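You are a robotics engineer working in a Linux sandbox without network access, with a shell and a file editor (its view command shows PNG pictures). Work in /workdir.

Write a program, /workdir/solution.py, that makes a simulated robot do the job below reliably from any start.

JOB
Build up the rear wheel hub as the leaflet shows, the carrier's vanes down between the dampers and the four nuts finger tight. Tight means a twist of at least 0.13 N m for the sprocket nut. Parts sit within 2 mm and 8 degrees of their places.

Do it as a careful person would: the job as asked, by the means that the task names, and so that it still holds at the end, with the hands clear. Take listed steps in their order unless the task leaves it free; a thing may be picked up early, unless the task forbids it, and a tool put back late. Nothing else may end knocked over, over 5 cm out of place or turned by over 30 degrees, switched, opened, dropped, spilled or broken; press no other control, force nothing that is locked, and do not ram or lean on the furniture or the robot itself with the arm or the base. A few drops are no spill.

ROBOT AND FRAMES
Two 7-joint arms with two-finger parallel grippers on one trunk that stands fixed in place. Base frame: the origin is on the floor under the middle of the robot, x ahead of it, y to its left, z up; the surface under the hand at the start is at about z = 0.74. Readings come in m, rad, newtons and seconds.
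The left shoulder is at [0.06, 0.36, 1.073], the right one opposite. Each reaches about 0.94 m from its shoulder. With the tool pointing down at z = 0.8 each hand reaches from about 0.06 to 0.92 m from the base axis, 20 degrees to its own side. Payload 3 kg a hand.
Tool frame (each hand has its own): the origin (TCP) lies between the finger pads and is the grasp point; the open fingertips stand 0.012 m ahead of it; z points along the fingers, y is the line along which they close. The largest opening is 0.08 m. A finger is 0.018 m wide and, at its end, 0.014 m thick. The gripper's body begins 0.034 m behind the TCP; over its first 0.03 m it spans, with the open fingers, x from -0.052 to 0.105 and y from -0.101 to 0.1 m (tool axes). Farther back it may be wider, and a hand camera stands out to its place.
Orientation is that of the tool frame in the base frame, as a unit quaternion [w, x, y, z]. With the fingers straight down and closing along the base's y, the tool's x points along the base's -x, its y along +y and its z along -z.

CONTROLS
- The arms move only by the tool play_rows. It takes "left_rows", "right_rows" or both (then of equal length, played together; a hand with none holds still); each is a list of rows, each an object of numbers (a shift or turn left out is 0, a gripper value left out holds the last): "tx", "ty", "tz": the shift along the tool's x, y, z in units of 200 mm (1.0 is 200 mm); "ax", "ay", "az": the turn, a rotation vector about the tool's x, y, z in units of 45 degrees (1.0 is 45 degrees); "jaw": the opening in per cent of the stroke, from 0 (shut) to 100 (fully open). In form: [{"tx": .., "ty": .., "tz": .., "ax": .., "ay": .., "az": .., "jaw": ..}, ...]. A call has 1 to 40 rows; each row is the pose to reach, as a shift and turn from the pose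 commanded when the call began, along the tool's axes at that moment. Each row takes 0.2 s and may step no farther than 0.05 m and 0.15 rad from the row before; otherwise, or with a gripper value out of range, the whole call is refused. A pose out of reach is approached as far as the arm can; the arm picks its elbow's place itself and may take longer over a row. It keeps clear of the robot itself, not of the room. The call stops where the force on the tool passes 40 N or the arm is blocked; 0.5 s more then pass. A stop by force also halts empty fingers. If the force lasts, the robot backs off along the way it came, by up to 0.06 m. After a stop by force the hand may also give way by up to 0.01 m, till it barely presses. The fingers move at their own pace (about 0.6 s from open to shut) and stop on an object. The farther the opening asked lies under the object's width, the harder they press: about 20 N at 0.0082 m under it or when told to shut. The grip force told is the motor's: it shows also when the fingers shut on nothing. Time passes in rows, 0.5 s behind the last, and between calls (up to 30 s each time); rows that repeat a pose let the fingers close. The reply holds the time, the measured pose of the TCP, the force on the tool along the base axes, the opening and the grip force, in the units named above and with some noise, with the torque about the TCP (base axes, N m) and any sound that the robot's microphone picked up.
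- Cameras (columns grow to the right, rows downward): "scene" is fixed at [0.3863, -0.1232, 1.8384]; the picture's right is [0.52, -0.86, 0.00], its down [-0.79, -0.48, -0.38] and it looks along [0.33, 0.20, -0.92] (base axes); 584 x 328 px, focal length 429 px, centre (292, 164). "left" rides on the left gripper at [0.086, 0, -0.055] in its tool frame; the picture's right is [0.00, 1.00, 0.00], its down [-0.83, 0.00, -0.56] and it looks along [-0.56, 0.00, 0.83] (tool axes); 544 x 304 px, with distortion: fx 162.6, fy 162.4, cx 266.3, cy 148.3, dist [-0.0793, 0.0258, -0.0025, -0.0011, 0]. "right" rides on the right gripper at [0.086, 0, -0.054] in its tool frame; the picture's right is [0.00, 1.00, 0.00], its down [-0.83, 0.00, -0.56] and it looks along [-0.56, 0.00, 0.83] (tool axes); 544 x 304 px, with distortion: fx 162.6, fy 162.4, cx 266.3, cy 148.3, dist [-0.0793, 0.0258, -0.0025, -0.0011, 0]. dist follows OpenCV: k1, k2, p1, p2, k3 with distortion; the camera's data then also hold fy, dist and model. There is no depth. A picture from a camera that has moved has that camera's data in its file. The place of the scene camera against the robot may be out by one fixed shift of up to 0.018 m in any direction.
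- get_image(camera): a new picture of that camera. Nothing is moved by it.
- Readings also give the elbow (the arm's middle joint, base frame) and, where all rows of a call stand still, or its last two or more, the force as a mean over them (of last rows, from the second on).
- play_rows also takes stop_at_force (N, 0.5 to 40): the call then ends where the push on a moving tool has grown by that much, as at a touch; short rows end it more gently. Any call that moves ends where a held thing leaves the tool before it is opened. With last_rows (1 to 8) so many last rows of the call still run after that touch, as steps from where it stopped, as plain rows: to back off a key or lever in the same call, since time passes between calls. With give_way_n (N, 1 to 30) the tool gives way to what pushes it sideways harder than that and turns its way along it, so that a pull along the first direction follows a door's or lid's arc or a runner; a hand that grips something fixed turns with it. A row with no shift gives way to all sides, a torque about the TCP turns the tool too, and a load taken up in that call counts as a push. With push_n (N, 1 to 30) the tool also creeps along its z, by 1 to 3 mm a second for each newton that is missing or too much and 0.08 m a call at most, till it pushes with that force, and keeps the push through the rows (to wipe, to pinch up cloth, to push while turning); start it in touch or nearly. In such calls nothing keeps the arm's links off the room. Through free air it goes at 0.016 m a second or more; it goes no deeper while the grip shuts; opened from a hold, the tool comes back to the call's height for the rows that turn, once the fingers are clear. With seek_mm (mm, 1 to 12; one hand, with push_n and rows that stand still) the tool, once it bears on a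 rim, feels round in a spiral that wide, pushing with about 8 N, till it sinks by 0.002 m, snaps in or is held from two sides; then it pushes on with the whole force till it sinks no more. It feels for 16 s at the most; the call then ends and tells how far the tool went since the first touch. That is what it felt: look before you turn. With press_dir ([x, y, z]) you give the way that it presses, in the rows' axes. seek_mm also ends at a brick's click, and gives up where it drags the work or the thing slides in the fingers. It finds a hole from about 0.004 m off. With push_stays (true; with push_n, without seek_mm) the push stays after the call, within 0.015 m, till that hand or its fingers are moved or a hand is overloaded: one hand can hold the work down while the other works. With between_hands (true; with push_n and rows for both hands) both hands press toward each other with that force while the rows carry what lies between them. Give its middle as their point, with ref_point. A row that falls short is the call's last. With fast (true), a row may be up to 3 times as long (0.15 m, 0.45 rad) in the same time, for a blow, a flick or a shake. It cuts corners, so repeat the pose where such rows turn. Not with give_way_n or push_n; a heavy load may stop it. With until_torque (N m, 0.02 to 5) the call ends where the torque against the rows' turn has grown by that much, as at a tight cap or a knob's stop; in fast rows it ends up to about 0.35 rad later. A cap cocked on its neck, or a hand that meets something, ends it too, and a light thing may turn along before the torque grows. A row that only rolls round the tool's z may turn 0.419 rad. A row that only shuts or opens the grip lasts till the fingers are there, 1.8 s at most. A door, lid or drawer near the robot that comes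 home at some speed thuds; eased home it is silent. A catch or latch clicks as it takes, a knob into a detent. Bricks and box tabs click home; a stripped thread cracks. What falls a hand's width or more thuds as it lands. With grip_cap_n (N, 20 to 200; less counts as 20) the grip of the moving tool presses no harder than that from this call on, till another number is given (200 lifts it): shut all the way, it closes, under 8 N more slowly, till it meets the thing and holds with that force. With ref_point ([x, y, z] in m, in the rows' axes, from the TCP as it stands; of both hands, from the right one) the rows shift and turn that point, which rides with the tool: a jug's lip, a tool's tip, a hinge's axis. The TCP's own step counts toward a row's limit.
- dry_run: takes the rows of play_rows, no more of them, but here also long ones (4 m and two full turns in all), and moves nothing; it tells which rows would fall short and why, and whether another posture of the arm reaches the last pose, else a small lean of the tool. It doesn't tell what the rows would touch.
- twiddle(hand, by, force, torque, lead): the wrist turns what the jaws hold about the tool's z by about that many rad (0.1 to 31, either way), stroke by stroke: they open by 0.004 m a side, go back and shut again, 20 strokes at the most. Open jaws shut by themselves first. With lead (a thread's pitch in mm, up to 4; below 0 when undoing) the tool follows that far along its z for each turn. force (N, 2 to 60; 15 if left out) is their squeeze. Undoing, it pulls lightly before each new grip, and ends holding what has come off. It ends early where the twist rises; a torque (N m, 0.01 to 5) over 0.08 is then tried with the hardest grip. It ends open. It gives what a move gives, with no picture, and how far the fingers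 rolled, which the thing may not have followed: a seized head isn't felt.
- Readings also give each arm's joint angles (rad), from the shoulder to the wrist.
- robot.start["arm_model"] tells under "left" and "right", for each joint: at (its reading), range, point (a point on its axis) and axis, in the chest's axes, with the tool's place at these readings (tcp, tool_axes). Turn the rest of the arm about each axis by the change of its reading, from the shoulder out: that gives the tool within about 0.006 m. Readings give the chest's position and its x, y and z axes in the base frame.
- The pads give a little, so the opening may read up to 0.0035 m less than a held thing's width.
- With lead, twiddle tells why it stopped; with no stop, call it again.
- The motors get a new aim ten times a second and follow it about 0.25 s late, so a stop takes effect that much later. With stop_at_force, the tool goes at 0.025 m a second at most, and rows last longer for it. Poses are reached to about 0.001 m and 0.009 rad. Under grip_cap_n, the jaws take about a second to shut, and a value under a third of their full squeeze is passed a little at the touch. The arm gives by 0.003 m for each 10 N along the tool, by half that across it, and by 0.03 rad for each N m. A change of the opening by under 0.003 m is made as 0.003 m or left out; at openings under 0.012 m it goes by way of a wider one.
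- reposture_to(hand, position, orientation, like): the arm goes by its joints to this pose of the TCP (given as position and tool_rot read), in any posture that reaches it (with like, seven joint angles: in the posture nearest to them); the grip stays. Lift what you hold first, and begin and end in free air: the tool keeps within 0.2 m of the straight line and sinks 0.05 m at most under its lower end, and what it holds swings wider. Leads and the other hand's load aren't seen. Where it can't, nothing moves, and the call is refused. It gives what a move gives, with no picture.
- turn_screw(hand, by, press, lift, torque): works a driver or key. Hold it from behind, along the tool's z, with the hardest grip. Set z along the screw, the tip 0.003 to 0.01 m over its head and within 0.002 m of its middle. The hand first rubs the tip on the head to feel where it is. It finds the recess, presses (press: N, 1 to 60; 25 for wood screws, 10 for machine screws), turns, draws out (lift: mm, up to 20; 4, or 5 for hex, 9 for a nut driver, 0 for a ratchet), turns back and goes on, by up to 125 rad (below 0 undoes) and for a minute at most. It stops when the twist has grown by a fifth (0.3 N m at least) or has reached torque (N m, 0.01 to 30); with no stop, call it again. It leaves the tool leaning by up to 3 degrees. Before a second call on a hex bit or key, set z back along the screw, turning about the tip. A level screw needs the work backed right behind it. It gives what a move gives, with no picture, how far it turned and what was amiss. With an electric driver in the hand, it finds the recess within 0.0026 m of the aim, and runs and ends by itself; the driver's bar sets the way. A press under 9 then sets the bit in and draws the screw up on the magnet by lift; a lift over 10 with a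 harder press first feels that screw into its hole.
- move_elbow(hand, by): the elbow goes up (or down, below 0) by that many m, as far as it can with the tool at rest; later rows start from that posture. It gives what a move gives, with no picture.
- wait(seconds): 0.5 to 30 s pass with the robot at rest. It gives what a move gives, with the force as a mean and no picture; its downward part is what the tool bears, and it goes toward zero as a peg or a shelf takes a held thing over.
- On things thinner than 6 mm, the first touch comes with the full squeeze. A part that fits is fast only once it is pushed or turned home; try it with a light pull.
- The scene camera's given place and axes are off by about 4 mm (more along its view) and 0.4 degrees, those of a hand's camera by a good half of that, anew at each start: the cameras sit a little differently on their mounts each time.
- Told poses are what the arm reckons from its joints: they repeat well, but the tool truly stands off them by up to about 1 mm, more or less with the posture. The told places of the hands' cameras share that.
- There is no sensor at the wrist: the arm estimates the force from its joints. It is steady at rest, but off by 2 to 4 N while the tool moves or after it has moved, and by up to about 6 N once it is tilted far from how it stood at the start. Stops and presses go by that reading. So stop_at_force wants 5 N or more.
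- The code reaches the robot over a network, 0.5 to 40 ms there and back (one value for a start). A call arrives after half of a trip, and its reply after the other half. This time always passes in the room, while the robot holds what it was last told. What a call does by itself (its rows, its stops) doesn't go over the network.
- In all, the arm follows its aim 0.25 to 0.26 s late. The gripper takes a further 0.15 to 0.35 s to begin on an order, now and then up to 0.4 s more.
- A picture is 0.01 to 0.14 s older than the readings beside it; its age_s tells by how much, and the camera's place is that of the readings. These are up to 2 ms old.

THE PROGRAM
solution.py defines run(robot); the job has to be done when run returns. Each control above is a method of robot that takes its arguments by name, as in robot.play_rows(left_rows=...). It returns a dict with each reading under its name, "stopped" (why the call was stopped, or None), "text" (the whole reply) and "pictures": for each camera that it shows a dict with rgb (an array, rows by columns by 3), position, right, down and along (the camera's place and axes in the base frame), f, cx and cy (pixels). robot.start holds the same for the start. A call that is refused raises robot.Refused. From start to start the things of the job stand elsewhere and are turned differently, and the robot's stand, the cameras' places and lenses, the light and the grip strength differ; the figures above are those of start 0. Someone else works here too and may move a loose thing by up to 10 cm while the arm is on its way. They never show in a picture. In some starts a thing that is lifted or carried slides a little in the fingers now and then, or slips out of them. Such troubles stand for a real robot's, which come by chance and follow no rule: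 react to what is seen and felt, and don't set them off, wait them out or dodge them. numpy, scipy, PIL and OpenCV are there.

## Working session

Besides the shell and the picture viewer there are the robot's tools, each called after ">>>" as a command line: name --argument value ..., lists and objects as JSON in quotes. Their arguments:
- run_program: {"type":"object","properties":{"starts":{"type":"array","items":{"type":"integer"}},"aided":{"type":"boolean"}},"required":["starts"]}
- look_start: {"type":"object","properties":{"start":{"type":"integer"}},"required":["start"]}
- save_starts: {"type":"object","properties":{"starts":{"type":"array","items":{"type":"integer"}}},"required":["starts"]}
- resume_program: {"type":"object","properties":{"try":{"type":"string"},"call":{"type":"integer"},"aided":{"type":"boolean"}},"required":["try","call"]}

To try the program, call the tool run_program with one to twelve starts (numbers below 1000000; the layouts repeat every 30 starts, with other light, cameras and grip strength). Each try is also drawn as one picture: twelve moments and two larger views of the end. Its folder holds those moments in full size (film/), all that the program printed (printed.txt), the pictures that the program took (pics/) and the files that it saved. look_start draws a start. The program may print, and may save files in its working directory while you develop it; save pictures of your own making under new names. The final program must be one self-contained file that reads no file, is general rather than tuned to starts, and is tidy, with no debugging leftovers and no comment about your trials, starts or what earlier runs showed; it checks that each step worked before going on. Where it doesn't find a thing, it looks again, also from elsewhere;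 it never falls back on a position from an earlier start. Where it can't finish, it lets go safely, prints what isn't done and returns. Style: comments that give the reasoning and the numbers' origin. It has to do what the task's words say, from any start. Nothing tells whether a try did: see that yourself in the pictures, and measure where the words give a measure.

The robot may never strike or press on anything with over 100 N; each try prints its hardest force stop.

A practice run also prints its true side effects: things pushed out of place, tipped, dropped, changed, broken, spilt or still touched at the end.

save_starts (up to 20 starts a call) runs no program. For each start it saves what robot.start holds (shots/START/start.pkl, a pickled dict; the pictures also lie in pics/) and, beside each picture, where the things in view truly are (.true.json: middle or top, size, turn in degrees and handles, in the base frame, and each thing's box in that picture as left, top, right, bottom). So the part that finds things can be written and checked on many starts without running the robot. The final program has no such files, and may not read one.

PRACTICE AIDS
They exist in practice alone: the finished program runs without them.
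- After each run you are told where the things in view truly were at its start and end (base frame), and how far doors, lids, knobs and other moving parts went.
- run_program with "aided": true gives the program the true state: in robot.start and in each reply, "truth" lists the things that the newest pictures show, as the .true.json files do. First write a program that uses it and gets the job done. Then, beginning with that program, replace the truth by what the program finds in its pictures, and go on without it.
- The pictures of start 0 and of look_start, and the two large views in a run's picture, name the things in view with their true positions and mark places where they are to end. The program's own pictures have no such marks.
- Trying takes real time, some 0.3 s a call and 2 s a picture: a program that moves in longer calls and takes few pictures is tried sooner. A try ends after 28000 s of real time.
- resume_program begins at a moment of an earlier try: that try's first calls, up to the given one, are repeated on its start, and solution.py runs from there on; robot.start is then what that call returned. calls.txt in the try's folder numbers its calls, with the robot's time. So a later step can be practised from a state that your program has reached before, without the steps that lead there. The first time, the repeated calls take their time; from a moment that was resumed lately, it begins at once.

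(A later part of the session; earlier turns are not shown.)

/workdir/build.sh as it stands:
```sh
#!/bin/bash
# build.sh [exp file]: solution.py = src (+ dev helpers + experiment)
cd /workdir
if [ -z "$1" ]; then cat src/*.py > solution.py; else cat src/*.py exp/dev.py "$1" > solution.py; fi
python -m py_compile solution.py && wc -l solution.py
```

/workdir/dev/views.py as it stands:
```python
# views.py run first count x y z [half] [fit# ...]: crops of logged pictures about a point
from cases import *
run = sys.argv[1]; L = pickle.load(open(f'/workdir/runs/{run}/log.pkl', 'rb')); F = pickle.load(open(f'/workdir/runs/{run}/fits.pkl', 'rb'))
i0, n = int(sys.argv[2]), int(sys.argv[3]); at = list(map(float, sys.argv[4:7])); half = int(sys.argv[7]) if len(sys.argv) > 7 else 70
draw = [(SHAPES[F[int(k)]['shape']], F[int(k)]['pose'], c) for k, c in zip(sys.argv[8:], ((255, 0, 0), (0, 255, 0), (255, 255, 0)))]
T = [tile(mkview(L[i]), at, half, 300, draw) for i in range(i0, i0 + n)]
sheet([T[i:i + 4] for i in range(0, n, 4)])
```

>>> run_program --starts '[80,81,88,91,92,93,94,95,96,97,98,99]'

```text
start 80: the program ran to its end; ended at 1256 s after 763 calls; force stops 0; side effects: none; picture: runs/052_start80/film.png
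truly, at the start (base frame, m): rear wheel hub middle [0.839, -0.103, 0.803], turned -94.0 degrees; wheel bearing middle [0.632, -0.533, 0.751], turned -93.0 degrees; rubber damper middle [0.627, 0.247, 0.756], turned 0.0 degrees; rubber damper middle [0.627, 0.179, 0.756], turned -6.0 degrees; rubber damper middle [0.627, 0.111, 0.756], turned 7.0 degrees; rubber damper middle [0.627, 0.043, 0.756], turned -2.0 degrees; rubber damper middle [0.695, 0.247, 0.756], turned 0.0 degrees; rubber damper middle [0.695, 0.179, 0.756], turned -6.0 degrees; rubber damper middle [0.695, 0.111, 0.756], turned 7.0 degrees; rubber damper middle [0.695, 0.043, 0.756], turned -2.0 degrees; sprocket carrier middle [0.656, -0.336, 0.767], turned -90.0 degrees; gold sprocket middle [0.786, -0.467, 0.767], turned -90.0 degrees; steel washer middle [0.825, 0.235, 0.753], turned -90.0 degrees; steel washer middle [0.825, 0.175, 0.753], turned -90.0 degrees; steel washer middle [0.825, 0.115, 0.753], turned -90.0 degrees; steel washer middle [0.825, 0.055, 0.753], turned -90.0 degrees
truly, at the end (base frame, m): rear wheel hub middle [0.639, -0.107, 0.803], turned -94.0 degrees; rubber damper middle [0.625, -0.064, 0.804], turned 108.0 degrees; rubber damper middle [0.652, -0.149, 0.804], turned -72.0 degrees; rubber damper middle [0.619, -0.147, 0.804], turned -117.0 degrees; rubber damper middle [0.596, -0.12, 0.804], turned -162.0 degrees; sprocket carrier middle [0.639, -0.107, 0.823], turned -93.0 degrees; gold sprocket middle [0.639, -0.107, 0.827], turned -3.0 degrees; steel washer middle [0.693, -0.109, 0.831], turned -108.0 degrees; steel washer middle [0.641, -0.053, 0.831], turned -108.0 degrees; steel washer middle [0.585, -0.104, 0.831], turned -108.0 degrees; steel washer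 middle [0.636, -0.161, 0.831], turned -120.0 degrees; blue axle collar middle [0.639, -0.107, 0.851], turned -68.0 degrees; sprocket nut middle [0.585, -0.104, 0.838], turned -107.0 degrees; sprocket nut middle [0.641, -0.053, 0.838], turned -72.0 degrees; sprocket nut middle [0.636, -0.161, 0.838], turned -91.0 degrees; sprocket nut middle [0.693, -0.109, 0.838], turned -121.0 degrees
The hub is built up and the nuts are tight.
real 1471 s, sim 1256 s, 763 calls, 101 looks

start 81: the program ran to its end; ended at 1253 s after 786 calls; force stops 0; side effects: none; picture: runs/052_start81/film.png
truly, at the start (base frame, m): rear wheel hub middle [0.838, -0.005, 0.803], turned -85.0 degrees; wheel bearing middle [0.644, -0.343, 0.751], turned -116.0 degrees; rubber damper middle [0.619, 0.351, 0.756], turned 51.0 degrees; rubber damper middle [0.63, 0.29, 0.756], turned -6.0 degrees; rubber damper middle [0.627, 0.211, 0.756], turned 7.0 degrees; rubber damper middle [0.627, 0.143, 0.756], turned -2.0 degrees; rubber damper middle [0.683, 0.344, 0.756], turned -19.0 degrees; rubber damper middle [0.695, 0.279, 0.756], turned -6.0 degrees; rubber damper middle [0.695, 0.211, 0.756], turned 7.0 degrees; rubber damper middle [0.695, 0.143, 0.756], turned -2.0 degrees; sprocket carrier middle [0.656, -0.236, 0.767], turned -90.0 degrees; gold sprocket middle [0.786, -0.367, 0.767], turned -90.0 degrees; steel washer middle [0.825, 0.335, 0.753], turned -90.0 degrees; steel washer middle [0.825, 0.275, 0.753], turned -90.0 degrees; steel washer middle [0.825, 0.215, 0.753], turned -90.0 degrees; steel washer middle [0.825, 0.155, 0.753], turned -90.0 degrees
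truly, at the end (base frame, m): rear wheel hub middle [0.639, -0.009, 0.803], turned -85.0 degrees; rubber damper middle [0.626, -0.051, 0.804], turned -108.0 degrees; rubber damper middle [0.599, -0.028, 0.804], turned -153.0 degrees; rubber damper middle [0.659, -0.048, 0.804], turned -63.0 degrees; sprocket carrier middle [0.639, -0.008, 0.823], turned -84.0 degrees; gold sprocket middle [0.639, -0.008, 0.827], turned 6.0 degrees; steel washer middle [0.693, -0.003, 0.831], turned -114.0 degrees; steel washer middle [0.633, 0.045, 0.831], turned -113.0 degrees; steel washer middle [0.585, -0.013, 0.831], turned -116.0 degrees; steel washer middle [0.644, -0.062, 0.831], turned -107.0 degrees; blue axle collar middle [0.639, -0.008, 0.851], turned -85.0 degrees; sprocket nut middle [0.634, 0.045, 0.838], turned -82.0 degrees; sprocket nut middle [0.585, -0.014, 0.838], turned -112.0 degrees; sprocket nut middle [0.644, -0.062, 0.838], turned -83.0 degrees; sprocket nut middle [0.693, -0.003, 0.838], turned -98.0 degrees; beige sprocket tray middle [0.73, -0.31, 0.755], turned -90.0 degrees
Trying again to fit a washer: the washer is not where it was
Trying again to fit a nut: the nut is not where it was
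The hub is built up and the nuts are tight.
real 1451 s, sim 1253 s, 786 calls, 109 looks

start 88: the program ran to its end; ended at 1305 s after 787 calls; force stops 1, the hardest at 40 N; side effects: none; picture: runs/052_start88/film.png
truly, at the start (base frame, m): rear wheel hub middle [0.836, -0.111, 0.803], turned -96.0 degrees; wheel bearing middle [0.644, -0.537, 0.751], turned 106.0 degrees; rubber damper middle [0.627, 0.247, 0.756], turned 0.0 degrees; rubber damper middle [0.627, 0.179, 0.756], turned -6.0 degrees; rubber damper middle [0.627, 0.111, 0.756], turned 7.0 degrees; rubber damper middle [0.627, 0.043, 0.756], turned -2.0 degrees; rubber damper middle [0.695, 0.247, 0.756], turned 0.0 degrees; rubber damper middle [0.695, 0.179, 0.756], turned -6.0 degrees; rubber damper middle [0.712, 0.123, 0.756], turned -82.0 degrees; rubber damper middle [0.695, 0.043, 0.756], turned -2.0 degrees; sprocket carrier middle [0.656, -0.336, 0.767], turned -90.0 degrees; gold sprocket middle [0.786, -0.467, 0.767], turned -90.0 degrees; steel washer middle [0.825, 0.235, 0.753], turned -90.0 degrees; steel washer middle [0.825, 0.175, 0.753], turned -90.0 degrees; steel washer middle [0.825, 0.115, 0.753], turned -90.0 degrees; steel washer middle [0.825, 0.055, 0.753], turned -90.0 degrees
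truly, at the end (base frame, m): rear wheel hub middle [0.64, -0.109, 0.803], turned -97.0 degrees; rubber damper middle [0.651, -0.152, 0.804], turned -74.0 degrees; rubber damper middle [0.619, -0.148, 0.804], turned -119.0 degrees; sprocket carrier middle [0.639, -0.109, 0.823], turned -96.0 degrees; gold sprocket middle [0.64, -0.108, 0.827], turned -6.0 degrees; steel washer middle [0.693, -0.114, 0.831], turned -103.0 degrees; steel washer middle [0.645, -0.055, 0.831], turned -85.0 degrees; steel washer middle [0.586, -0.103, 0.831], turned -102.0 degrees; steel washer middle [0.634, -0.162, 0.831], turned -93.0 degrees; blue axle collar middle [0.64, -0.109, 0.851], turned -68.0 degrees; sprocket nut middle [0.645, -0.055, 0.838], turned -94.0 degrees; sprocket nut middle [0.634, -0.162, 0.838], turned 86.0 degrees; sprocket nut middle [0.586, -0.103, 0.838], turned -123.0 degrees; sprocket nut middle [0.693, -0.114, 0.838], turned -126.0 degrees; beige sprocket tray middle [0.73, -0.41, 0.755], turned -90.0 degrees; green damper tray middle [0.725, 0.145, 0.747], turned -90.0 degrees
Trying again to bring the hub within reach: stopped in row 29 (right hand): the force on the tool passed its limit at 40 N (the readings are from after the stop); the commanded pose is now the measured one
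Trying again to fit a damper: the damper is not where it was
The hub is built up and the nuts are tight.
real 1531 s, sim 1304 s, 787 calls, 109 looks

start 91: the program ran to its end; ended at 1306 s after 817 calls; force stops 1, the hardest at 40 N; side effects: none; picture: runs/052_start91/film.png
truly, at the start (base frame, m): rear wheel hub middle [0.839, 0.01, 0.803], turned -88.0 degrees; wheel bearing middle [0.632, -0.295, 0.751], turned 71.0 degrees; rubber damper middle [0.627, 0.397, 0.756], turned 0.0 degrees; rubber damper middle [0.614, 0.334, 0.756], turned -38.0 degrees; rubber damper middle [0.627, 0.261, 0.756], turned 7.0 degrees; rubber damper middle [0.627, 0.193, 0.756], turned -2.0 degrees; rubber damper middle [0.695, 0.397, 0.756], turned 0.0 degrees; rubber damper middle [0.695, 0.329, 0.756], turned -6.0 degrees; rubber damper middle [0.695, 0.261, 0.756], turned 7.0 degrees; rubber damper middle [0.701, 0.181, 0.756], turned 117.0 degrees; sprocket carrier middle [0.656, -0.186, 0.767], turned -90.0 degrees; gold sprocket middle [0.786, -0.317, 0.767], turned -90.0 degrees; steel washer middle [0.825, 0.385, 0.753], turned -90.0 degrees; steel washer middle [0.825, 0.325, 0.753], turned -90.0 degrees; steel washer middle [0.825, 0.265, 0.753], turned -90.0 degrees; steel washer middle [0.825, 0.205, 0.753], turned -90.0 degrees
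truly, at the end (base frame, m): rear wheel hub middle [0.64, 0.013, 0.803], turned -89.0 degrees; rubber damper middle [0.657, -0.028, 0.804], turned -66.0 degrees; rubber damper middle [0.599, -0.004, 0.804], turned -157.0 degrees; rubber damper middle [0.624, -0.028, 0.804], turned -112.0 degrees; sprocket carrier middle [0.64, 0.013, 0.823], turned -90.0 degrees; gold sprocket middle [0.641, 0.013, 0.827], turned -90.0 degrees; steel washer middle [0.64, 0.067, 0.831], turned -120.0 degrees; steel washer middle [0.694, 0.014, 0.831], turned -120.0 degrees; steel washer middle [0.586, 0.013, 0.831], turned -120.0 degrees; steel washer middle [0.64, -0.041, 0.831], turned -97.0 degrees; blue axle collar middle [0.639, 0.013, 0.851], turned -83.0 degrees; sprocket nut middle [0.694, 0.013, 0.838], turned -112.0 degrees; sprocket nut middle [0.64, 0.067, 0.838], turned -83.0 degrees; sprocket nut middle [0.64, -0.041, 0.838], turned -23.0 degrees; sprocket nut middle [0.586, 0.013, 0.838], turned -111.0 degrees; green damper tray middle [0.725, 0.295, 0.747], turned -90.0 degrees
Trying again to bring the hub within reach: stopped in row 22 (left hand): the force on the tool passed its limit at 40 N (the readings are from after the stop); the commanded pose is now the measured one
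Trying again to fit a damper: the damper is not where it was
The hub is built up and the nuts are tight.
real 1562 s, sim 1306 s, 817 calls, 111 looks

start 92: the program ran to its end; ended at 1285 s after 783 calls; force stops 0; side effects: none; picture: runs/052_start92/film.png
truly, at the start (base frame, m): rear wheel hub middle [0.829, 0.024, 0.803], turned -86.0 degrees; wheel bearing middle [0.672, -0.346, 0.751], turned 165.0 degrees; rubber damper middle [0.63, 0.402, 0.756], turned -3.0 degrees; rubber damper middle [0.635, 0.327, 0.756], turned -141.0 degrees; rubber damper middle [0.624, 0.266, 0.756], turned 4.0 degrees; rubber damper middle [0.621, 0.198, 0.756], turned -5.0 degrees; rubber damper middle [0.698, 0.399, 0.756], turned -3.0 degrees; rubber damper middle [0.695, 0.331, 0.756], turned -9.0 degrees; rubber damper middle [0.692, 0.263, 0.756], turned 4.0 degrees; rubber damper middle [0.689, 0.195, 0.756], turned -5.0 degrees; sprocket carrier middle [0.656, -0.186, 0.767], turned -90.0 degrees; gold sprocket middle [0.786, -0.317, 0.767], turned -90.0 degrees; steel washer middle [0.827, 0.381, 0.753], turned -93.0 degrees; steel washer middle [0.825, 0.321, 0.753], turned -93.0 degrees; steel washer middle [0.822, 0.261, 0.753], turned -93.0 degrees; steel washer middle [0.819, 0.201, 0.753], turned -93.0 degrees
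truly, at the end (base frame, m): rear wheel hub middle [0.644, 0.024, 0.803], turned -85.0 degrees; rubber damper middle [0.664, -0.016, 0.804], turned -63.0 degrees; rubber damper middle [0.604, 0.004, 0.804], turned -153.0 degrees; rubber damper middle [0.631, -0.019, 0.804], turned -108.0 degrees; sprocket carrier middle [0.644, 0.024, 0.823], turned -86.0 degrees; gold sprocket middle [0.645, 0.025, 0.827], turned -86.0 degrees; steel washer middle [0.698, 0.028, 0.831], turned -119.0 degrees; steel washer middle [0.641, 0.078, 0.831], turned -119.0 degrees; steel washer middle [0.591, 0.021, 0.831], turned -133.0 degrees; steel washer middle [0.648, -0.029, 0.831], turned -121.0 degrees; blue axle collar middle [0.644, 0.024, 0.851], turned -68.0 degrees; sprocket nut middle [0.59, 0.021, 0.838], turned -107.0 degrees; sprocket nut middle [0.641, 0.078, 0.838], turned -78.0 degrees; sprocket nut middle [0.648, -0.03, 0.838], turned 159.0 degrees; sprocket nut middle [0.698, 0.028, 0.838], turned -108.0 degrees; green damper tray middle [0.723, 0.295, 0.747], turned -93.0 degrees
The hub is built up and the nuts are tight.
real 1482 s, sim 1285 s, 783 calls, 104 looks

start 93: the program ran to its end; ended at 1259 s after 771 calls; force stops 0; side effects: none; picture: runs/052_start93/film.png
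truly, at the start (base frame, m): rear wheel hub middle [0.831, -0.113, 0.803], turned -97.0 degrees; wheel bearing middle [0.651, -0.456, 0.751], turned 75.0 degrees; rubber damper middle [0.627, 0.247, 0.756], turned 0.0 degrees; rubber damper middle [0.625, 0.161, 0.756], turned -89.0 degrees; rubber damper middle [0.627, 0.111, 0.756], turned 7.0 degrees; rubber damper middle [0.627, 0.043, 0.756], turned -2.0 degrees; rubber damper middle [0.695, 0.247, 0.756], turned 0.0 degrees; rubber damper middle [0.695, 0.179, 0.756], turned -6.0 degrees; rubber damper middle [0.695, 0.111, 0.756], turned 7.0 degrees; rubber damper middle [0.695, 0.043, 0.756], turned -2.0 degrees; sprocket carrier middle [0.656, -0.336, 0.767], turned -90.0 degrees; gold sprocket middle [0.786, -0.467, 0.767], turned -90.0 degrees; steel washer middle [0.825, 0.235, 0.753], turned -90.0 degrees; steel washer middle [0.825, 0.175, 0.753], turned -90.0 degrees; steel washer middle [0.825, 0.115, 0.753], turned -90.0 degrees; steel washer middle [0.825, 0.055, 0.753], turned -90.0 degrees
truly, at the end (base frame, m): rear wheel hub middle [0.643, -0.109, 0.803], turned -97.0 degrees; rubber damper middle [0.632, -0.066, 0.804], turned 105.0 degrees; rubber damper middle [0.666, -0.071, 0.804], turned 60.0 degrees; rubber damper middle [0.654, -0.153, 0.804], turned -75.0 degrees; rubber damper middle [0.621, -0.148, 0.804], turned -120.0 degrees; rubber damper middle [0.604, -0.088, 0.804], turned 150.0 degrees; sprocket carrier middle [0.643, -0.11, 0.823], turned -98.0 degrees; gold sprocket middle [0.644, -0.11, 0.827], turned -8.0 degrees; steel washer middle [0.697, -0.118, 0.831], turned -113.0 degrees; steel washer middle [0.652, -0.056, 0.831], turned -112.0 degrees; steel washer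 middle [0.591, -0.102, 0.831], turned -114.0 degrees; steel washer middle [0.636, -0.163, 0.831], turned -113.0 degrees; blue axle collar middle [0.643, -0.109, 0.851], turned -72.0 degrees; sprocket nut middle [0.651, -0.056, 0.838], turned -88.0 degrees; sprocket nut middle [0.59, -0.102, 0.838], turned -119.0 degrees; sprocket nut middle [0.636, -0.163, 0.838], turned -90.0 degrees
Trying again to fit a damper: the damper is not where it was
The hub is built up and the nuts are tight.
real 1483 s, sim 1259 s, 771 calls, 104 looks

start 94: the program ran to its end; ended at 1313 s after 802 calls; force stops 1, the hardest at 40 N; side effects: none; picture: runs/052_start94/film.png
truly, at the start (base frame, m): rear wheel hub middle [0.829, -0.03, 0.803], turned -104.0 degrees; wheel bearing middle [0.631, -0.34, 0.751], turned 70.0 degrees; rubber damper middle [0.638, 0.337, 0.756], turned 2.0 degrees; rubber damper middle [0.641, 0.269, 0.756], turned -4.0 degrees; rubber damper middle [0.644, 0.201, 0.756], turned 9.0 degrees; rubber damper middle [0.646, 0.133, 0.756], turned 0.0 degrees; rubber damper middle [0.706, 0.339, 0.756], turned 2.0 degrees; rubber damper middle [0.718, 0.265, 0.756], turned 81.0 degrees; rubber damper middle [0.712, 0.203, 0.756], turned 9.0 degrees; rubber damper middle [0.714, 0.135, 0.756], turned 0.0 degrees; sprocket carrier middle [0.656, -0.236, 0.767], turned -90.0 degrees; gold sprocket middle [0.786, -0.367, 0.767], turned -90.0 degrees; steel washer middle [0.837, 0.332, 0.753], turned -88.0 degrees; steel washer middle [0.839, 0.272, 0.753], turned -88.0 degrees; steel washer middle [0.841, 0.212, 0.753], turned -88.0 degrees; steel washer middle [0.844, 0.152, 0.753], turned -88.0 degrees
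truly, at the end (base frame, m): rear wheel hub middle [0.643, -0.032, 0.803], turned -103.0 degrees; rubber damper middle [0.65, -0.076, 0.804], turned -80.0 degrees; rubber damper middle [0.599, -0.038, 0.804], turned -170.0 degrees; rubber damper middle [0.618, -0.068, 0.804], turned -125.0 degrees; sprocket carrier middle [0.643, -0.031, 0.823], turned -103.0 degrees; gold sprocket middle [0.644, -0.031, 0.827], turned -13.0 degrees; steel washer middle [0.696, -0.043, 0.831], turned -117.0 degrees; steel washer middle [0.656, 0.022, 0.831], turned -117.0 degrees; steel washer middle [0.591, -0.018, 0.831], turned -110.0 degrees; steel washer middle [0.631, -0.083, 0.831], turned -112.0 degrees; blue axle collar middle [0.643, -0.031, 0.851], turned -104.0 degrees; sprocket nut middle [0.696, -0.044, 0.838], turned 178.0 degrees; sprocket nut middle [0.656, 0.021, 0.838], turned -92.0 degrees; sprocket nut middle [0.591, -0.019, 0.838], turned -121.0 degrees; sprocket nut middle [0.631, -0.084, 0.838], turned -92.0 degrees; beige sprocket tray middle [0.73, -0.31, 0.755], turned -90.0 degrees
Trying again to bring the hub within reach: stopped in row 40 (right hand): the force on the tool passed its limit at 40 N (the readings are from after the stop); the commanded pose is now the measured one
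Trying again to fit a damper: the grip on the damper is 0.0 wide
Trying again to fit a damper: the damper is not where it was
The hub is built up and the nuts are tight.
real 1544 s, sim 1313 s, 802 calls, 113 looks

start 95: the program ran to its end; ended at 1274 s after 765 calls; force stops 0; side effects: none; picture: runs/052_start95/film.png
truly, at the start (base frame, m): rear wheel hub middle [0.836, -0.136, 0.803], turned -87.0 degrees; wheel bearing middle [0.64, -0.49, 0.751], turned -90.0 degrees; rubber damper middle [0.655, 0.257, 0.756], turned -4.0 degrees; rubber damper middle [0.65, 0.189, 0.756], turned -10.0 degrees; rubber damper middle [0.644, 0.122, 0.756], turned 3.0 degrees; rubber damper middle [0.644, 0.037, 0.756], turned 160.0 degrees; rubber damper middle [0.723, 0.252, 0.756], turned -4.0 degrees; rubber damper middle [0.717, 0.184, 0.756], turned -10.0 degrees; rubber damper middle [0.712, 0.116, 0.756], turned 3.0 degrees; rubber damper middle [0.707, 0.048, 0.756], turned -6.0 degrees; sprocket carrier middle [0.656, -0.336, 0.767], turned -90.0 degrees; gold sprocket middle [0.786, -0.467, 0.767], turned -90.0 degrees; steel washer middle [0.851, 0.23, 0.753], turned -94.0 degrees; steel washer middle [0.847, 0.17, 0.753], turned -94.0 degrees; steel washer middle [0.842, 0.11, 0.753], turned -94.0 degrees; steel washer middle [0.837, 0.05, 0.753], turned -94.0 degrees
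truly, at the end (base frame, m): rear wheel hub middle [0.642, -0.111, 0.803], turned -88.0 degrees; rubber damper middle [0.626, -0.153, 0.804], turned -111.0 degrees; rubber damper middle [0.601, -0.129, 0.804], turned -156.0 degrees; rubber damper middle [0.659, -0.152, 0.804], turned -66.0 degrees; sprocket carrier middle [0.642, -0.111, 0.823], turned -90.0 degrees; gold sprocket middle [0.642, -0.111, 0.827], turned 1.0 degrees; steel washer middle [0.696, -0.11, 0.831], turned -125.0 degrees; steel washer middle [0.641, -0.056, 0.831], turned -123.0 degrees; steel washer middle [0.588, -0.111, 0.831], turned -124.0 degrees; steel washer middle [0.642, -0.165, 0.831], turned -124.0 degrees; blue axle collar middle [0.642, -0.111, 0.851], turned -75.0 degrees; sprocket nut middle [0.696, -0.11, 0.838], turned -117.0 degrees; sprocket nut middle [0.588, -0.111, 0.838], turned -116.0 degrees; sprocket nut middle [0.641, -0.057, 0.838], turned -26.0 degrees; sprocket nut middle [0.642, -0.165, 0.838], turned -147.0 degrees; beige sprocket tray middle [0.73, -0.41, 0.755], turned -90.0 degrees
Trying again to fit a damper: the damper is not where it was
The hub is built up and the nuts are tight.
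real 1491 s, sim 1274 s, 765 calls, 104 looks

start 96: the program ran to its end; ended at 1281 s after 798 calls; force stops 0; side effects: none; picture: runs/052_start96/film.png
truly, at the start (base frame, m): rear wheel hub middle [0.832, -0.036, 0.803], turned -84.0 degrees; wheel bearing middle [0.625, -0.368, 0.751], turned -172.0 degrees; rubber damper middle [0.624, 0.326, 0.756], turned 5.0 degrees; rubber damper middle [0.629, 0.259, 0.756], turned -1.0 degrees; rubber damper middle [0.635, 0.191, 0.756], turned 12.0 degrees; rubber damper middle [0.64, 0.123, 0.756], turned 3.0 degrees; rubber damper middle [0.692, 0.332, 0.756], turned 5.0 degrees; rubber damper middle [0.697, 0.264, 0.756], turned -1.0 degrees; rubber damper middle [0.703, 0.196, 0.756], turned 12.0 degrees; rubber damper middle [0.708, 0.129, 0.756], turned 3.0 degrees; sprocket carrier middle [0.672, -0.249, 0.767], turned -94.0 degrees; gold sprocket middle [0.792, -0.39, 0.767], turned -94.0 degrees; steel washer middle [0.822, 0.33, 0.753], turned -85.0 degrees; steel washer middle [0.827, 0.271, 0.753], turned -85.0 degrees; steel washer middle [0.832, 0.211, 0.753], turned -85.0 degrees; steel washer middle [0.837, 0.151, 0.753], turned -85.0 degrees
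truly, at the end (base frame, m): rear wheel hub middle [0.641, -0.039, 0.803], turned -84.0 degrees; rubber damper middle [0.662, -0.078, 0.804], turned -62.0 degrees; rubber damper middle [0.602, -0.059, 0.804], turned -152.0 degrees; rubber damper middle [0.629, -0.081, 0.804], turned -107.0 degrees; sprocket carrier middle [0.641, -0.039, 0.823], turned -86.0 degrees; gold sprocket middle [0.642, -0.039, 0.827], turned -86.0 degrees; steel washer middle [0.695, -0.035, 0.831], turned -126.0 degrees; steel washer middle [0.637, 0.015, 0.831], turned -111.0 degrees; steel washer middle [0.588, -0.042, 0.831], turned -110.0 degrees; steel washer middle [0.645, -0.093, 0.831], turned -112.0 degrees; blue axle collar middle [0.641, -0.038, 0.851], turned -49.0 degrees; sprocket nut middle [0.695, -0.035, 0.838], turned 130.0 degrees; sprocket nut middle [0.637, 0.015, 0.838], turned -80.0 degrees; sprocket nut middle [0.588, -0.043, 0.838], turned -51.0 degrees; sprocket nut middle [0.646, -0.093, 0.838], turned -142.0 degrees; beige sprocket tray middle [0.74, -0.329, 0.755], turned -94.0 degrees
Trying again to fit a damper: the damper is not where it was
The hub is built up and the nuts are tight.
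real 1493 s, sim 1281 s, 798 calls, 108 looks

start 97: the program ran to its end; ended at 2772 s after 861 calls; force stops 0; side effects: none; picture: runs/052_start97/film.png
truly, at the start (base frame, m): rear wheel hub middle [0.842, -0.056, 0.803], turned -85.0 degrees; wheel bearing middle [0.657, -0.385, 0.751], turned 124.0 degrees; rubber damper middle [0.627, 0.347, 0.756], turned 0.0 degrees; rubber damper middle [0.627, 0.279, 0.756], turned -6.0 degrees; rubber damper middle [0.627, 0.211, 0.756], turned 7.0 degrees; rubber damper middle [0.627, 0.143, 0.756], turned -2.0 degrees; rubber damper middle [0.693, 0.365, 0.756], turned -138.0 degrees; rubber damper middle [0.679, 0.293, 0.756], turned -21.0 degrees; rubber damper middle [0.695, 0.211, 0.756], turned 7.0 degrees; rubber damper middle [0.69, 0.128, 0.756], turned -65.0 degrees; sprocket carrier middle [0.656, -0.236, 0.767], turned -90.0 degrees; gold sprocket middle [0.786, -0.367, 0.767], turned -90.0 degrees; steel washer middle [0.825, 0.335, 0.753], turned -90.0 degrees; steel washer middle [0.825, 0.275, 0.753], turned -90.0 degrees; steel washer middle [0.825, 0.215, 0.753], turned -90.0 degrees; steel washer middle [0.825, 0.155, 0.753], turned -90.0 degrees
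truly, at the end (base frame, m): rear wheel hub middle [0.641, -0.062, 0.803], turned -86.0 degrees; wheel bearing middle [0.641, -0.062, 0.807], turned -169.0 degrees; rubber damper middle [0.627, 0.347, 0.756], turned 0.0 degrees; rubber damper middle [0.627, 0.279, 0.756], turned -6.0 degrees; rubber damper middle [0.668, 0.015, 0.765], turned 137.0 degrees; rubber damper middle [0.68, -0.042, 0.804], turned 27.0 degrees; rubber damper middle [0.683, -0.076, 0.804], turned -18.0 degrees; rubber damper middle [0.679, 0.293, 0.756], turned -21.0 degrees; rubber damper middle [0.695, 0.211, 0.756], turned 7.0 degrees; rubber damper middle [0.69, 0.128, 0.756], turned -65.0 degrees; sprocket carrier middle [0.656, -0.236, 0.767], turned -90.0 degrees; gold sprocket middle [0.786, -0.367, 0.767], turned -90.0 degrees; steel washer middle [0.825, 0.335, 0.753], turned -90.0 degrees; steel washer middle [0.825, 0.275, 0.753], turned -90.0 degrees; steel washer middle [0.825, 0.215, 0.753], turned -90.0 degrees; steel washer middle [0.825, 0.155, 0.753], turned -90.0 degrees
Trying again to fit a bearing: stopped in row 2 (right hand): the held thing left the tool; the commanded pose is now the measured one
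Trying again to fit a damper: stopped in row 22 (left hand): the held thing left the tool; the commanded pose is now the measured one
Trying again to fit a damper: the grip on the damper is 27.7 wide
Trying again to fit a damper: what may be the damper is out of reach
Trying again to fit a damper: what may be the damper is out of reach
Trying again to fit a damper: what may be the damper is out of reach
Stopped: the damper is not to be found
Not fitted: 6 x damper, 1 x carrier, 1 x sprocket, 4 x washer, 4 x nut, 1 x collar
real 4112 s, sim 2772 s, 861 calls, 247 looks

start 98: the program ran to its end; ended at 1244 s after 774 calls; force stops 0; side effects: none; picture: runs/052_start98/film.png
truly, at the start (base frame, m): rear wheel hub middle [0.826, -0.127, 0.803], turned -85.0 degrees; wheel bearing middle [0.625, -0.503, 0.751], turned 178.0 degrees; rubber damper middle [0.611, 0.263, 0.756], turned 169.0 degrees; rubber damper middle [0.627, 0.179, 0.756], turned -6.0 degrees; rubber damper middle [0.627, 0.111, 0.756], turned 7.0 degrees; rubber damper middle [0.627, 0.043, 0.756], turned -2.0 degrees; rubber damper middle [0.695, 0.247, 0.756], turned 0.0 degrees; rubber damper middle [0.695, 0.179, 0.756], turned -6.0 degrees; rubber damper middle [0.695, 0.111, 0.756], turned 7.0 degrees; rubber damper middle [0.695, 0.043, 0.756], turned -2.0 degrees; sprocket carrier middle [0.656, -0.336, 0.767], turned -90.0 degrees; gold sprocket middle [0.786, -0.467, 0.767], turned -90.0 degrees; steel washer middle [0.825, 0.235, 0.753], turned -90.0 degrees; steel washer middle [0.825, 0.175, 0.753], turned -90.0 degrees; steel washer middle [0.825, 0.115, 0.753], turned -90.0 degrees; steel washer middle [0.825, 0.055, 0.753], turned -90.0 degrees
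truly, at the end (base frame, m): rear wheel hub middle [0.643, -0.111, 0.803], turned -86.0 degrees; rubber damper middle [0.603, -0.13, 0.804], turned -154.0 degrees; rubber damper middle [0.63, -0.153, 0.804], turned -109.0 degrees; rubber damper middle [0.663, -0.151, 0.804], turned -64.0 degrees; sprocket carrier middle [0.643, -0.11, 0.823], turned -87.0 degrees; gold sprocket middle [0.644, -0.11, 0.827], turned 3.0 degrees; steel washer middle [0.697, -0.108, 0.831], turned -110.0 degrees; steel washer middle [0.64, -0.056, 0.831], turned -112.0 degrees; steel washer middle [0.59, -0.113, 0.831], turned -113.0 degrees; steel washer middle [0.645, -0.164, 0.831], turned -111.0 degrees; blue axle collar middle [0.643, -0.111, 0.851], turned -71.0 degrees; sprocket nut middle [0.641, -0.056, 0.838], turned -80.0 degrees; sprocket nut middle [0.589, -0.113, 0.838], turned -108.0 degrees; sprocket nut middle [0.646, -0.164, 0.838], turned -141.0 degrees; sprocket nut middle [0.697, -0.108, 0.838], turned -110.0 degrees; beige sprocket tray middle [0.73, -0.41, 0.755], turned -90.0 degrees
Trying again to fit a damper: the damper is not where it was
The hub is built up and the nuts are tight.
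real 1442 s, sim 1244 s, 774 calls, 103 looks

start 99: the program ran to its end; ended at 1283 s after 795 calls; force stops 0; side effects: none; picture: runs/052_start99/film.png
truly, at the start (base frame, m): rear wheel hub middle [0.829, -0.113, 0.803], turned -90.0 degrees; wheel bearing middle [0.64, -0.49, 0.751], turned -90.0 degrees; rubber damper middle [0.627, 0.247, 0.756], turned 0.0 degrees; rubber damper middle [0.627, 0.179, 0.756], turned -6.0 degrees; rubber damper middle [0.627, 0.111, 0.756], turned 7.0 degrees; rubber damper middle [0.64, 0.027, 0.756], turned 148.0 degrees; rubber damper middle [0.681, 0.241, 0.756], turned 71.0 degrees; rubber damper middle [0.695, 0.179, 0.756], turned -6.0 degrees; rubber damper middle [0.695, 0.111, 0.756], turned 7.0 degrees; rubber damper middle [0.695, 0.043, 0.756], turned -2.0 degrees; sprocket carrier middle [0.656, -0.336, 0.767], turned -90.0 degrees; gold sprocket middle [0.786, -0.467, 0.767], turned -90.0 degrees; steel washer middle [0.825, 0.235, 0.753], turned -90.0 degrees; steel washer middle [0.825, 0.175, 0.753], turned -90.0 degrees; steel washer middle [0.825, 0.115, 0.753], turned -90.0 degrees; steel washer middle [0.825, 0.055, 0.753], turned -90.0 degrees
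truly, at the end (base frame, m): rear wheel hub middle [0.641, -0.11, 0.803], turned -91.0 degrees; rubber damper middle [0.657, -0.151, 0.804], turned -68.0 degrees; rubber damper middle [0.624, -0.151, 0.804], turned -113.0 degrees; sprocket carrier middle [0.641, -0.11, 0.823], turned -92.0 degrees; gold sprocket middle [0.641, -0.109, 0.827], turned -2.0 degrees; steel washer middle [0.696, -0.111, 0.831], turned -98.0 degrees; steel washer middle [0.643, -0.056, 0.831], turned -90.0 degrees; steel washer middle [0.587, -0.107, 0.831], turned -116.0 degrees; steel washer middle [0.639, -0.163, 0.831], turned -114.0 degrees; blue axle collar middle [0.641, -0.109, 0.851], turned -67.0 degrees; sprocket nut middle [0.643, -0.056, 0.838], turned -86.0 degrees; sprocket nut middle [0.587, -0.108, 0.838], turned -116.0 degrees; sprocket nut middle [0.639, -0.164, 0.838], turned -88.0 degrees; sprocket nut middle [0.695, -0.111, 0.838], turned -116.0 degrees; beige sprocket tray middle [0.73, -0.41, 0.755], turned -90.0 degrees; green damper tray middle [0.725, 0.145, 0.747], turned -90.0 degrees
Trying again to fit a washer: the washer is not level in the fingers
The hub is built up and the nuts are tight.
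real 1464 s, sim 1283 s, 795 calls, 106 looks
```

```bash
cd /workdir; awk '/== fit damper/{c++} c>=3' runs/052_start97/trace.txt | cut -c1-170 | grep -v '^ look' | awk '{q=$NF; if ($0 ~ /tumbled/) {if (q+0>=0.3) print} else if ($0 ~ /^  [lr] c/) {if ($0 !~ /op (79|80)/) print} else print}' | head -90
```

```text
== fit damper [17. 41.  9.] call 165 real 475 loose hub0 bea0 dam6 car1 spr1 was4 nut4 col1
  l c166 t345.0 n3 [682.7 -75.7 904. ] y139.3 err [-0.3 -0.   1.6] F [1.2 1.1 0.3] op 0.0/28   
   fit#302 damper examine [40] [627.   210.52 768.81] yaw 7.00 lean [0.02 0.05] q 1.00
   fit#303 damper examine [40] [626.75 210.42 768.12] yaw 7.20 lean [-0.08  0.04] q 1.00
   fit#304 damper examine [40] [626.91 210.49 768.56] yaw 7.09 lean [-0.01  0.05] q 1.00
  l c169 t349.9 n4 [633.8 209.4 799.8] y-150.5 err [-0.3  0.9  0.2] F [ 1.3 -0.1  2.7] op 47.6/0   
   fit#305 damper examine [40, 41] [626.96 210.55 768.64] yaw 7.20 lean [-0.03  0.08] q 1.00
   fit#306 damper examine [40, 41] [626.87 210.51 768.47] yaw 7.24 lean [-0.09  0.09] q 1.00
   fit#307 damper examine [40, 41] [626.92 210.54 768.57] yaw 7.20 lean [-0.06  0.09] q 1.00
  l c171 t352.6 n10 [633.9 209.  774.8] y-150.5 err [-0.2  0.5  0.2] F [ 0.2 -0.5  3.3] op 47.6/0 {'stop_at_force': 7}  
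   lower -> 0.23
  l c172 t354.2 n1 [633.9 208.9 774.9] y-150.3 err [-0.1  0.2  0.2] F [ 0.5 -1.3  2.8] op 33.5/39   
   fit#308 damper see_load [42] [-0.03  0.51 -0.16] yaw 157.50 lean [-0.2   0.06] q 0.94
  l c174 t355.2 n2 [633.8 208.8 794.9] y-150.2 err [-0.2  0.1  0.2] F [ 1.7 -0.3 -1.3] op 33.5/38   
  l c175 t360.1 n23 [659.3 -13.1 855.4] y-85.2 err [0.4 1.7 0.1] F [1.3 2.  1.8] op 0.2/0  stopped in row 22 (left hand): the held thing left the tool; the commanded pose
>>> Trying again to fit a damper: stopped in row 22 (left hand): the held thing left the tool; the commanded pose is now the measured one
  l c176 t361.2 n1 [659.3 -13.3 855.4] y-85.2 err [ 0.  -0.2  0.9] F [1.7 1.6 1.9] op 10.0/0   
  l c177 t362.4 n3 [659.  -13.  903.2] y-85.2 err [-0.3  0.1  0.8] F [ 2.3 -0.6  0.1] op 10.0/0   
  l c178 t363.1 n1 [658.7 -12.8 924.1] y-85.2 err [-0.3  0.2 -0.3] F [ 0.2 -0.5  0.4] op 10.0/0   
   fit#309 hub see_hub [44] [640.74 -62.21 807.24] yaw 4.14 lean [-0.08 -0.03] q 0.76
   fit#356 damper tumbled 43 [668.  18. 767.] -> [670.1  16.8 765.8] lean 89 q 0.33
   fit#411 damper tumbled 43 [668.  18. 770.] -> [668.5  18.1 763. ] lean 88 q 0.32
   fit#467 damper tumbled 47 [670.  17. 766.] -> [669.2  16.7 767.2] lean 89 q 0.32
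   fit#468 hub see_hub [52] [641.05 -62.14 806.72] yaw 3.95 lean [-0.43  0.01] q 0.81
   fit#480 damper tumbled 51 [621. -23. 804.] -> [622.3 -23.2 805.9] lean 7 q 0.33
   fit#515 damper tumbled 51 [670.  21. 761.] -> [669.3  16.1 765.2] lean 89 q 0.61
   fit#570 damper tumbled 51 [673.  21. 758.] -> [669.3  16.1 765.2] lean 89 q 0.61
   fit#626 damper tumbled 55 [669.  16. 765.] -> [669.5  16.8 764.8] lean 90 q 0.56
   rough plan cost 36.0 left [678.  29. 773.] yaw 48 lean 50 width 35.5 wide 48
  l c232 t547.5 n21 [652.7  37.2 925.2] y-45.6 err [0.6 0.2 0.8] F [ 0.9 -1.   2.8] op 47.6/0   
  l c233 t551.6 n18 [678.2  29.9 802.7] y47.8 err [-0.1  0.6  0.1] F [ 1.7 -0.7  6. ] op 47.6/0   
  l c234 t554.9 n14 [678.5  29.7 766.8] y47.8 err [0.2 0.4 0.2] F [ 2.1 -0.4  7.8] op 47.6/0 {'stop_at_force': 7}  
   lower -> 0.24
  l c235 t556.2 n1 [679.4  30.1 768.1] y47.8 err [1.  0.6 1.4] F [ 2.  -1.   9.1] op 27.7/38   
>>> Trying again to fit a damper: the grip on the damper is 27.7 wide
  l c236 t557.1 n1 [678.3  29.5 766.6] y47.8 err [-0.1  0.  -0.1] F [ 1.  -1.7  8.4] op 37.7/0   
  l c237 t558.9 n6 [678.   29.3 902.3] y47.8 err [-0.4 -0.2 -0.1] F [ 0.9 -1.3  4.4] op 37.7/0   
  l c238 t559.8 n1 [678.5  29.9 924.7] y47.8 err [0.3 0.5 0.3] F [ 2.4 -0.3  4.1] op 37.7/0   
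   fit#627 damper locate [59, 60, 61, 62] [690.15 127.69 768.42] yaw -64.48 lean [-0.03 -0.  ] q 0.92
   fit#638 damper tumbled 59 [671.  24. 752.] -> [668.   15.  763.5] lean 88 q 0.31
   fit#649 damper tumbled 59 [677.  15. 779.] -> [666.6  17.7 767.2] lean 85 q 0.30
   fit#660 damper tumbled 59 [611.  99. 752.] -> [606.8  90.  745.6] lean 49 q 0.31
   fit#704 damper tumbled 59 [611.  99. 752.] -> [606.8  90.  745.6] lean 49 q 0.31
   fit#750 hub see_hub [68] [641.02 -62.2  806.73] yaw 3.91 lean [-0.37 -0.  ] q 0.81
   fit#774 damper tumbled 67 [621. -23. 816.] -> [626.8 -20.5 802.6] lean 25 q 0.31
   fit#797 damper tumbled 67 [670.  21. 761.] -> [667.7  15.3 765.7] lean 87 q 0.56
   fit#852 damper tumbled 67 [670.  21. 761.] -> [667.7  15.3 765.7] lean 87 q 0.56
   fit#896 damper tumbled 67 [523. -78. 770.] -> [530.1 -79.6 775.9] lean 87 q 0.30
   fit#908 damper tumbled 71 [668.  15. 766.] -> [667.9  15.9 764.9] lean 85 q 0.51
>>> Trying again to fit a damper: what may be the damper is out of reach
   fit#909 damper locate [75, 76, 77, 78] [690.14 127.59 768.53] yaw -64.30 lean [-0.   -0.01] q 0.93
   fit#1020 hub see_hub [80] [641.29 -62.41 806.98] yaw 3.94 lean [-0.37 -0.08] q 0.79
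   fit#1032 damper tumbled 79 [622. -23. 804.] -> [620.7 -23.9 805.7] lean 3 q 0.35
   fit#1044 damper tumbled 79 [622. -23. 816.] -> [622.2 -23.5 814. ] lean 4 q 0.31
   fit#1067 damper tumbled 79 [670.  21. 761.] -> [667.9  15.3 765.7] lean 87 q 0.55
   fit#1122 damper tumbled 79 [673.  24. 755.] -> [667.9  15.3 765.7] lean 87 q 0.55
   fit#1178 damper tumbled 83 [668.  15. 766.] -> [668.   15.8 765. ] lean 85 q 0.53
>>> Trying again to fit a damper: what may be the damper is out of reach
   fit#1179 damper locate [87, 88, 89, 90] [690.16 127.52 768.49] yaw -64.39 lean [ 0.03 -0.03] q 0.93
   fit#1190 damper tumbled 87 [672.  23. 752.] -> [670.5  22.5 754.9] lean 33 q 0.32
   fit#1290 hub see_hub [92] [641.   -62.06 806.76] yaw 3.93 lean [-0.42 -0.07] q 0.80
   fit#1302 damper tumbled 91 [621. -23. 804.] -> [621.  -23.9 806.3] lean 4 q 0.30
   fit#1314 damper tumbled 91 [621. -23. 816.] -> [632.7 -19.7 811.8] lean 57 q 0.32
   fit#1337 damper tumbled 91 [670.  21. 761.] -> [667.8  15.5 765.7] lean 87 q 0.56
   fit#1392 damper tumbled 91 [673.  24. 758.] -> [668.5  16.3 764.5] lean 89 q 0.58
   fit#1448 damper tumbled 95 [669.  16. 764.] -> [668.1  16.1 765.5] lean 89 q 0.53
   fit#1449 damper locate [99, 100, 101, 102] [695.32 210.91 768.51] yaw 6.83 lean [-0.05  0.  ] q 1.00
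   fit#1450 damper locate [99, 100, 101, 102] [690.13 127.6  768.72] yaw -65.04 lean [-0.11  0.  ] q 0.95
   fit#1472 damper tumbled 99 [693. 196. 761.] -> [697.8 209.7 756.2] lean 85 q 0.33
   fit#1549 damper tumbled 99 [591. 154. 752.] -> [600.6 148.7 751.3] lean 47 q 0.32
   fit#1573 hub see_hub [108] [640.79 -61.74 807.32] yaw 4.26 lean [0.02 0.1 ] q 0.70
   fit#1606 damper tumbled 107 [670.  26. 764.] -> [668.3  16.2 764.8] lean 84 q 0.42
   fit#1650 damper tumbled 107 [ 688. -163.  758.] -> [ 693.2 -163.2  763.5] lean 31 q 0.32
   fit#1661 damper tumbled 107 [664.  14. 776.] -> [667.9  15.6 765.4] lean 85 q 0.51
   fit#1695 damper tumbled 111 [668.  16. 765.] -> [668.   15.8 764.9] lean 85 q 0.49
   fit#1696 hub see_hub [116] [641.17 -62.32 807.34] yaw 4.31 lean [-0.15  0.29] q 0.76
   fit#1707 damper tumbled 115 [ 669. -152.  770.] -> [ 679.7 -163.6  754.3] lean 87 q 0.30
   fit#1718 damper tumbled 115 [699.   4. 764.] -> [699.6   8.9 756. ] lean 59 q 0.36
   fit#1762 damper tumbled 115 [ 606. -197.  767.] -> [ 600.3 -193.2  755.2] lean 33 q 0.41
   fit#1806 damper tumbled 115 [ 738. -146.  752.] -> [ 745.9 -143.9  752.6] lean 40 q 0.33
   fit#1819 hub see_hub [124] [641.05 -62.13 807.29] yaw 4.19 lean [-0.7   0.15] q 0.72
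   fit#1831 damper tumbled 123 [ 627. -104.  804.] -> [ 628.  -101.7  802.7] lean 5 q 0.39
   fit#1843 damper tumbled 123 [ 627. -104.  816.] -> [ 625.6 -102.1  804.4] lean 47 q 0.33
   fit#1855 damper tumbled 123 [ 627. -104.  828.] -> [ 625.9 -103.9  809. ] lean 33 q 0.40
   fit#1921 damper tumbled 123 [ 526. -165.  752.] -> [ 526.3 -160.   750.8] lean 4 q 0.36
   fit#1965 damper tumbled 123 [ 721. -147.  752.] -> [ 719.9 -144.   756. ] lean 29 q 0.30
   fit#1977 damper tumbled 127 [ 626. -104.  809.] -> [ 626.  -103.3  809.3] lean 32 q 0.40
   fit#1978 damper locate [131, 132, 133, 134] [690.08 127.8  768.58] yaw -64.97 lean [ 0.14 -0.02] q 0.93
   fit#1989 damper tumbled 131 [699. 121. 770.] -> [693.9 118.7 756.7] lean 59 q 0.39
   fit#2077 damper tumbled 131 [762. 121. 758.] -> [772.8 119.8 755.6] lean 31 q 0.31
```

View /workdir/runs/052_start97/film.png

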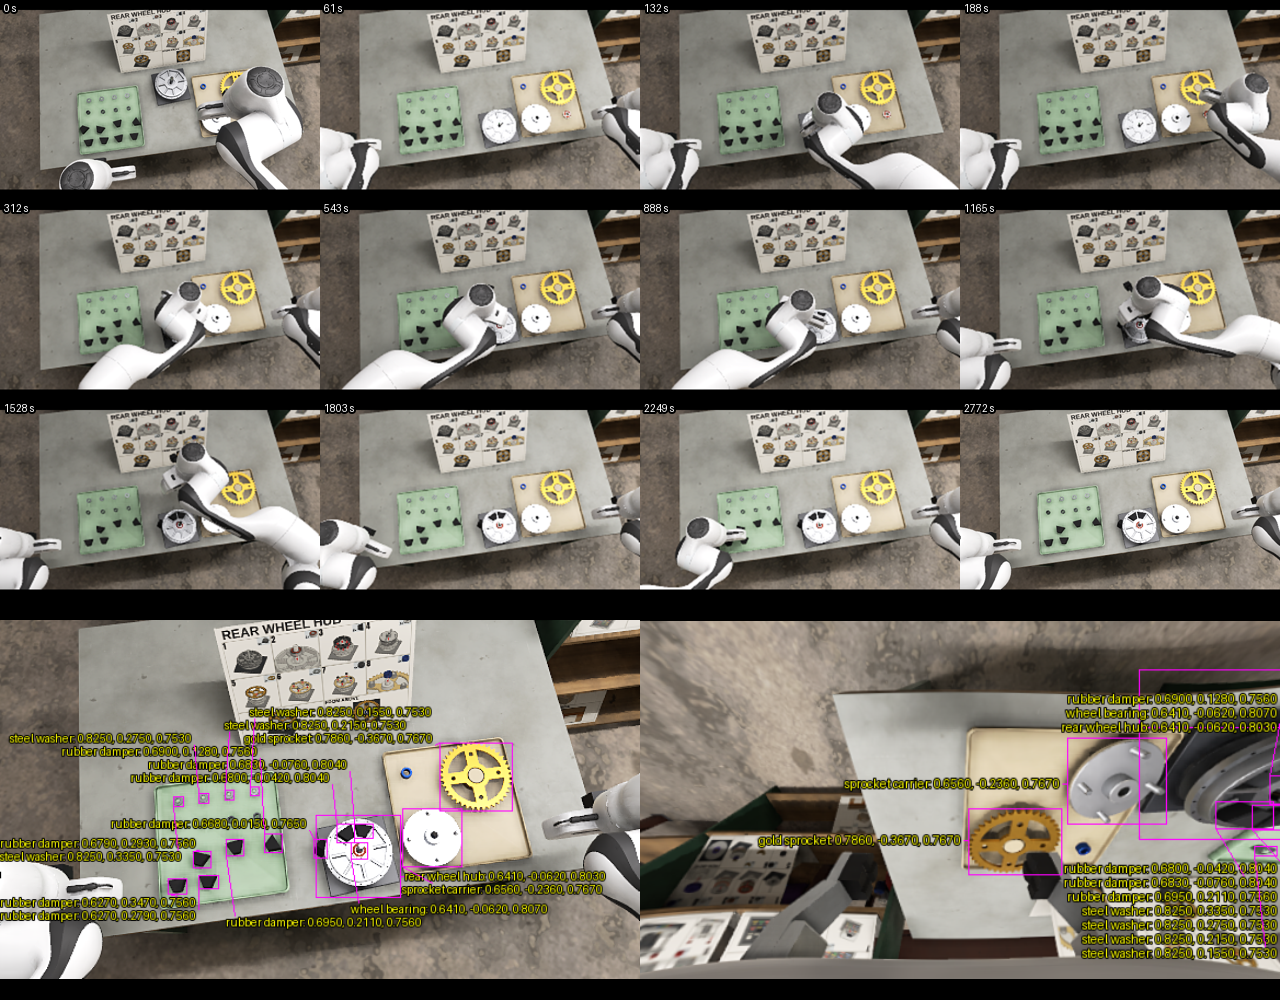

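```bash
cd /workdir/dev; python views.py 052_start97 51 8 669 16 765 110 626; cat ../exp/slips.py; cat cfg.sh; cat cases.py | head -50
```

```text
LIMIT = 2000
def body_(robot):
    """Opens the fingers at a chosen distance from the seat on the way there, and lets the program recover."""
    run, call, drops, upto = CONFIG
    job = Job(robot)
    if run: restore(job, run, call)
    else: job.set_up()
    bring = job.bring
    def dropping(target):
        name = job.load.shape.name
        if sys._getframe(1).f_code.co_name != 'insert' or not drops.get(name): return bring(target)
        where = drops[name].pop(0)
        if where is None: return bring(target)
        got = []; mv = job.move; job.move = lambda *p, **k: got.extend(p); bring(target); job.move = mv
        far = [apart(p, target) for p in got]
        if where < 0: far, where = [apart(p @ job.held, job.hub) for p in got], -where
        n = next(i for i, d in enumerate(far) if d <= where + 1e-6)
        last = got[n].copy()
        if n and far[n - 1] > far[n]:
            last[:3, 3] += (where - far[n]) / (far[n - 1] - far[n]) * (got[n - 1][:3, 3] - got[n][:3, 3])
        job.move(*got[:n], last, *([target] if where == 0 else []))
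        at = job.load.shape.middle(job.arm.tool @ job.held)
        job.arm.set_jaw(job.width + 6); job.arm.set_jaw(0)
        raise Setback('DROP %s at %s' % (where, np.round(at)))
    job.bring = dropping
    locate = job.locate
    def limited(*a):
        if time.time() - T0 > LIMIT: raise Stuck('time limit of the experiment')
        return locate(*a)
    job.locate = limited
    if upto == 'collar': job.fitted += [(NUT, seat) for seat in job.free_seats(NUT)]; job.loose = [p for p in job.loose]
    for shape, _ in STEPS:
        if job.free_seats(shape):
            job.persist(f'fit a {shape.name}', lambda: job.fit_next(shape) or (shape.name == upto and not drops[upto]), 80)
        if shape.name == upto: break
    job.finish()
#!/bin/bash
# cfg.sh exp 'CONFIG tuple'
cd /workdir; (cat exp/$1.py; echo "CONFIG = $2") > tmp/exp.py; ./build.sh tmp/exp.py
import pickle, sys, cv2, numpy as np
src = ''.join(open('/workdir/src/' + f).read() for f in sorted(__import__('os').listdir('/workdir/src')) if f.endswith('.py'))
exec(compile(src, 'src', 'exec'))
SHAPES = {s.name: s for s in (HUB, *HANDLING)}
def mkview(e):
    v = View.__new__(View); v.pose, v.blinds, v.lens, v.distortion, v.image, v.tool = e['pose'], e['blinds'], e['lens'], e['dist'], e['image'].astype(np.float32), e['tool']; v.accounted = np.zeros(v.image.shape[:2], np.uint8)
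    return v
def load(run):
    L = pickle.load(open(f'/workdir/runs/{run}/log.pkl', 'rb')); C = pickle.load(open(f'/workdir/runs/{run}/cases.pkl', 'rb'))
    for c in C: c['views'] = [mkview(L[i]) for i in c['views']]; c['shape'] = SHAPES[c['shape']]; c['run'] = run
    return C
def tile(v, at, half=50, size=200, draw=()):
    u = v.project(np.array(at, float)[None])[0]; k = size / (2 * half)
    M = np.array([[k, 0, size / 2 - k * u[0]], [0, k, size / 2 - k * u[1]]])
    im = cv2.warpAffine(v.image, M, (size, size), flags=cv2.INTER_CUBIC); im = (255 * (im.clip(0, 255) / 255) ** 0.7).astype(np.uint8)
    for shape, pose, col in draw:
        p, _ = v.edges_of(shape, pose)
        for q in v.project(p) @ M[:, :2].T + M[:, 2]: cv2.circle(im, tuple(int(round(x)) for x in q), 0, col, -1)
    return im
def sheet(rows, name='/workdir/tmp/a.png', cols=1):
    rows = [np.hstack(r) for r in rows]
    while len(rows) % cols: rows.append(np.zeros_like(rows[0]))
    cv2.imwrite(name, np.vstack([np.hstack(rows[i:i + cols]) for i in range(0, len(rows), cols)])[..., ::-1])
if __name__ == '__main__':
    C = load(sys.argv[1]); half = int(sys.argv[2]) if len(sys.argv) > 2 else 60
    sheet([[tile(v, c['at'] - 30 * UP, half, 190) for v in c['views']] for c in C], cols=2)
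```

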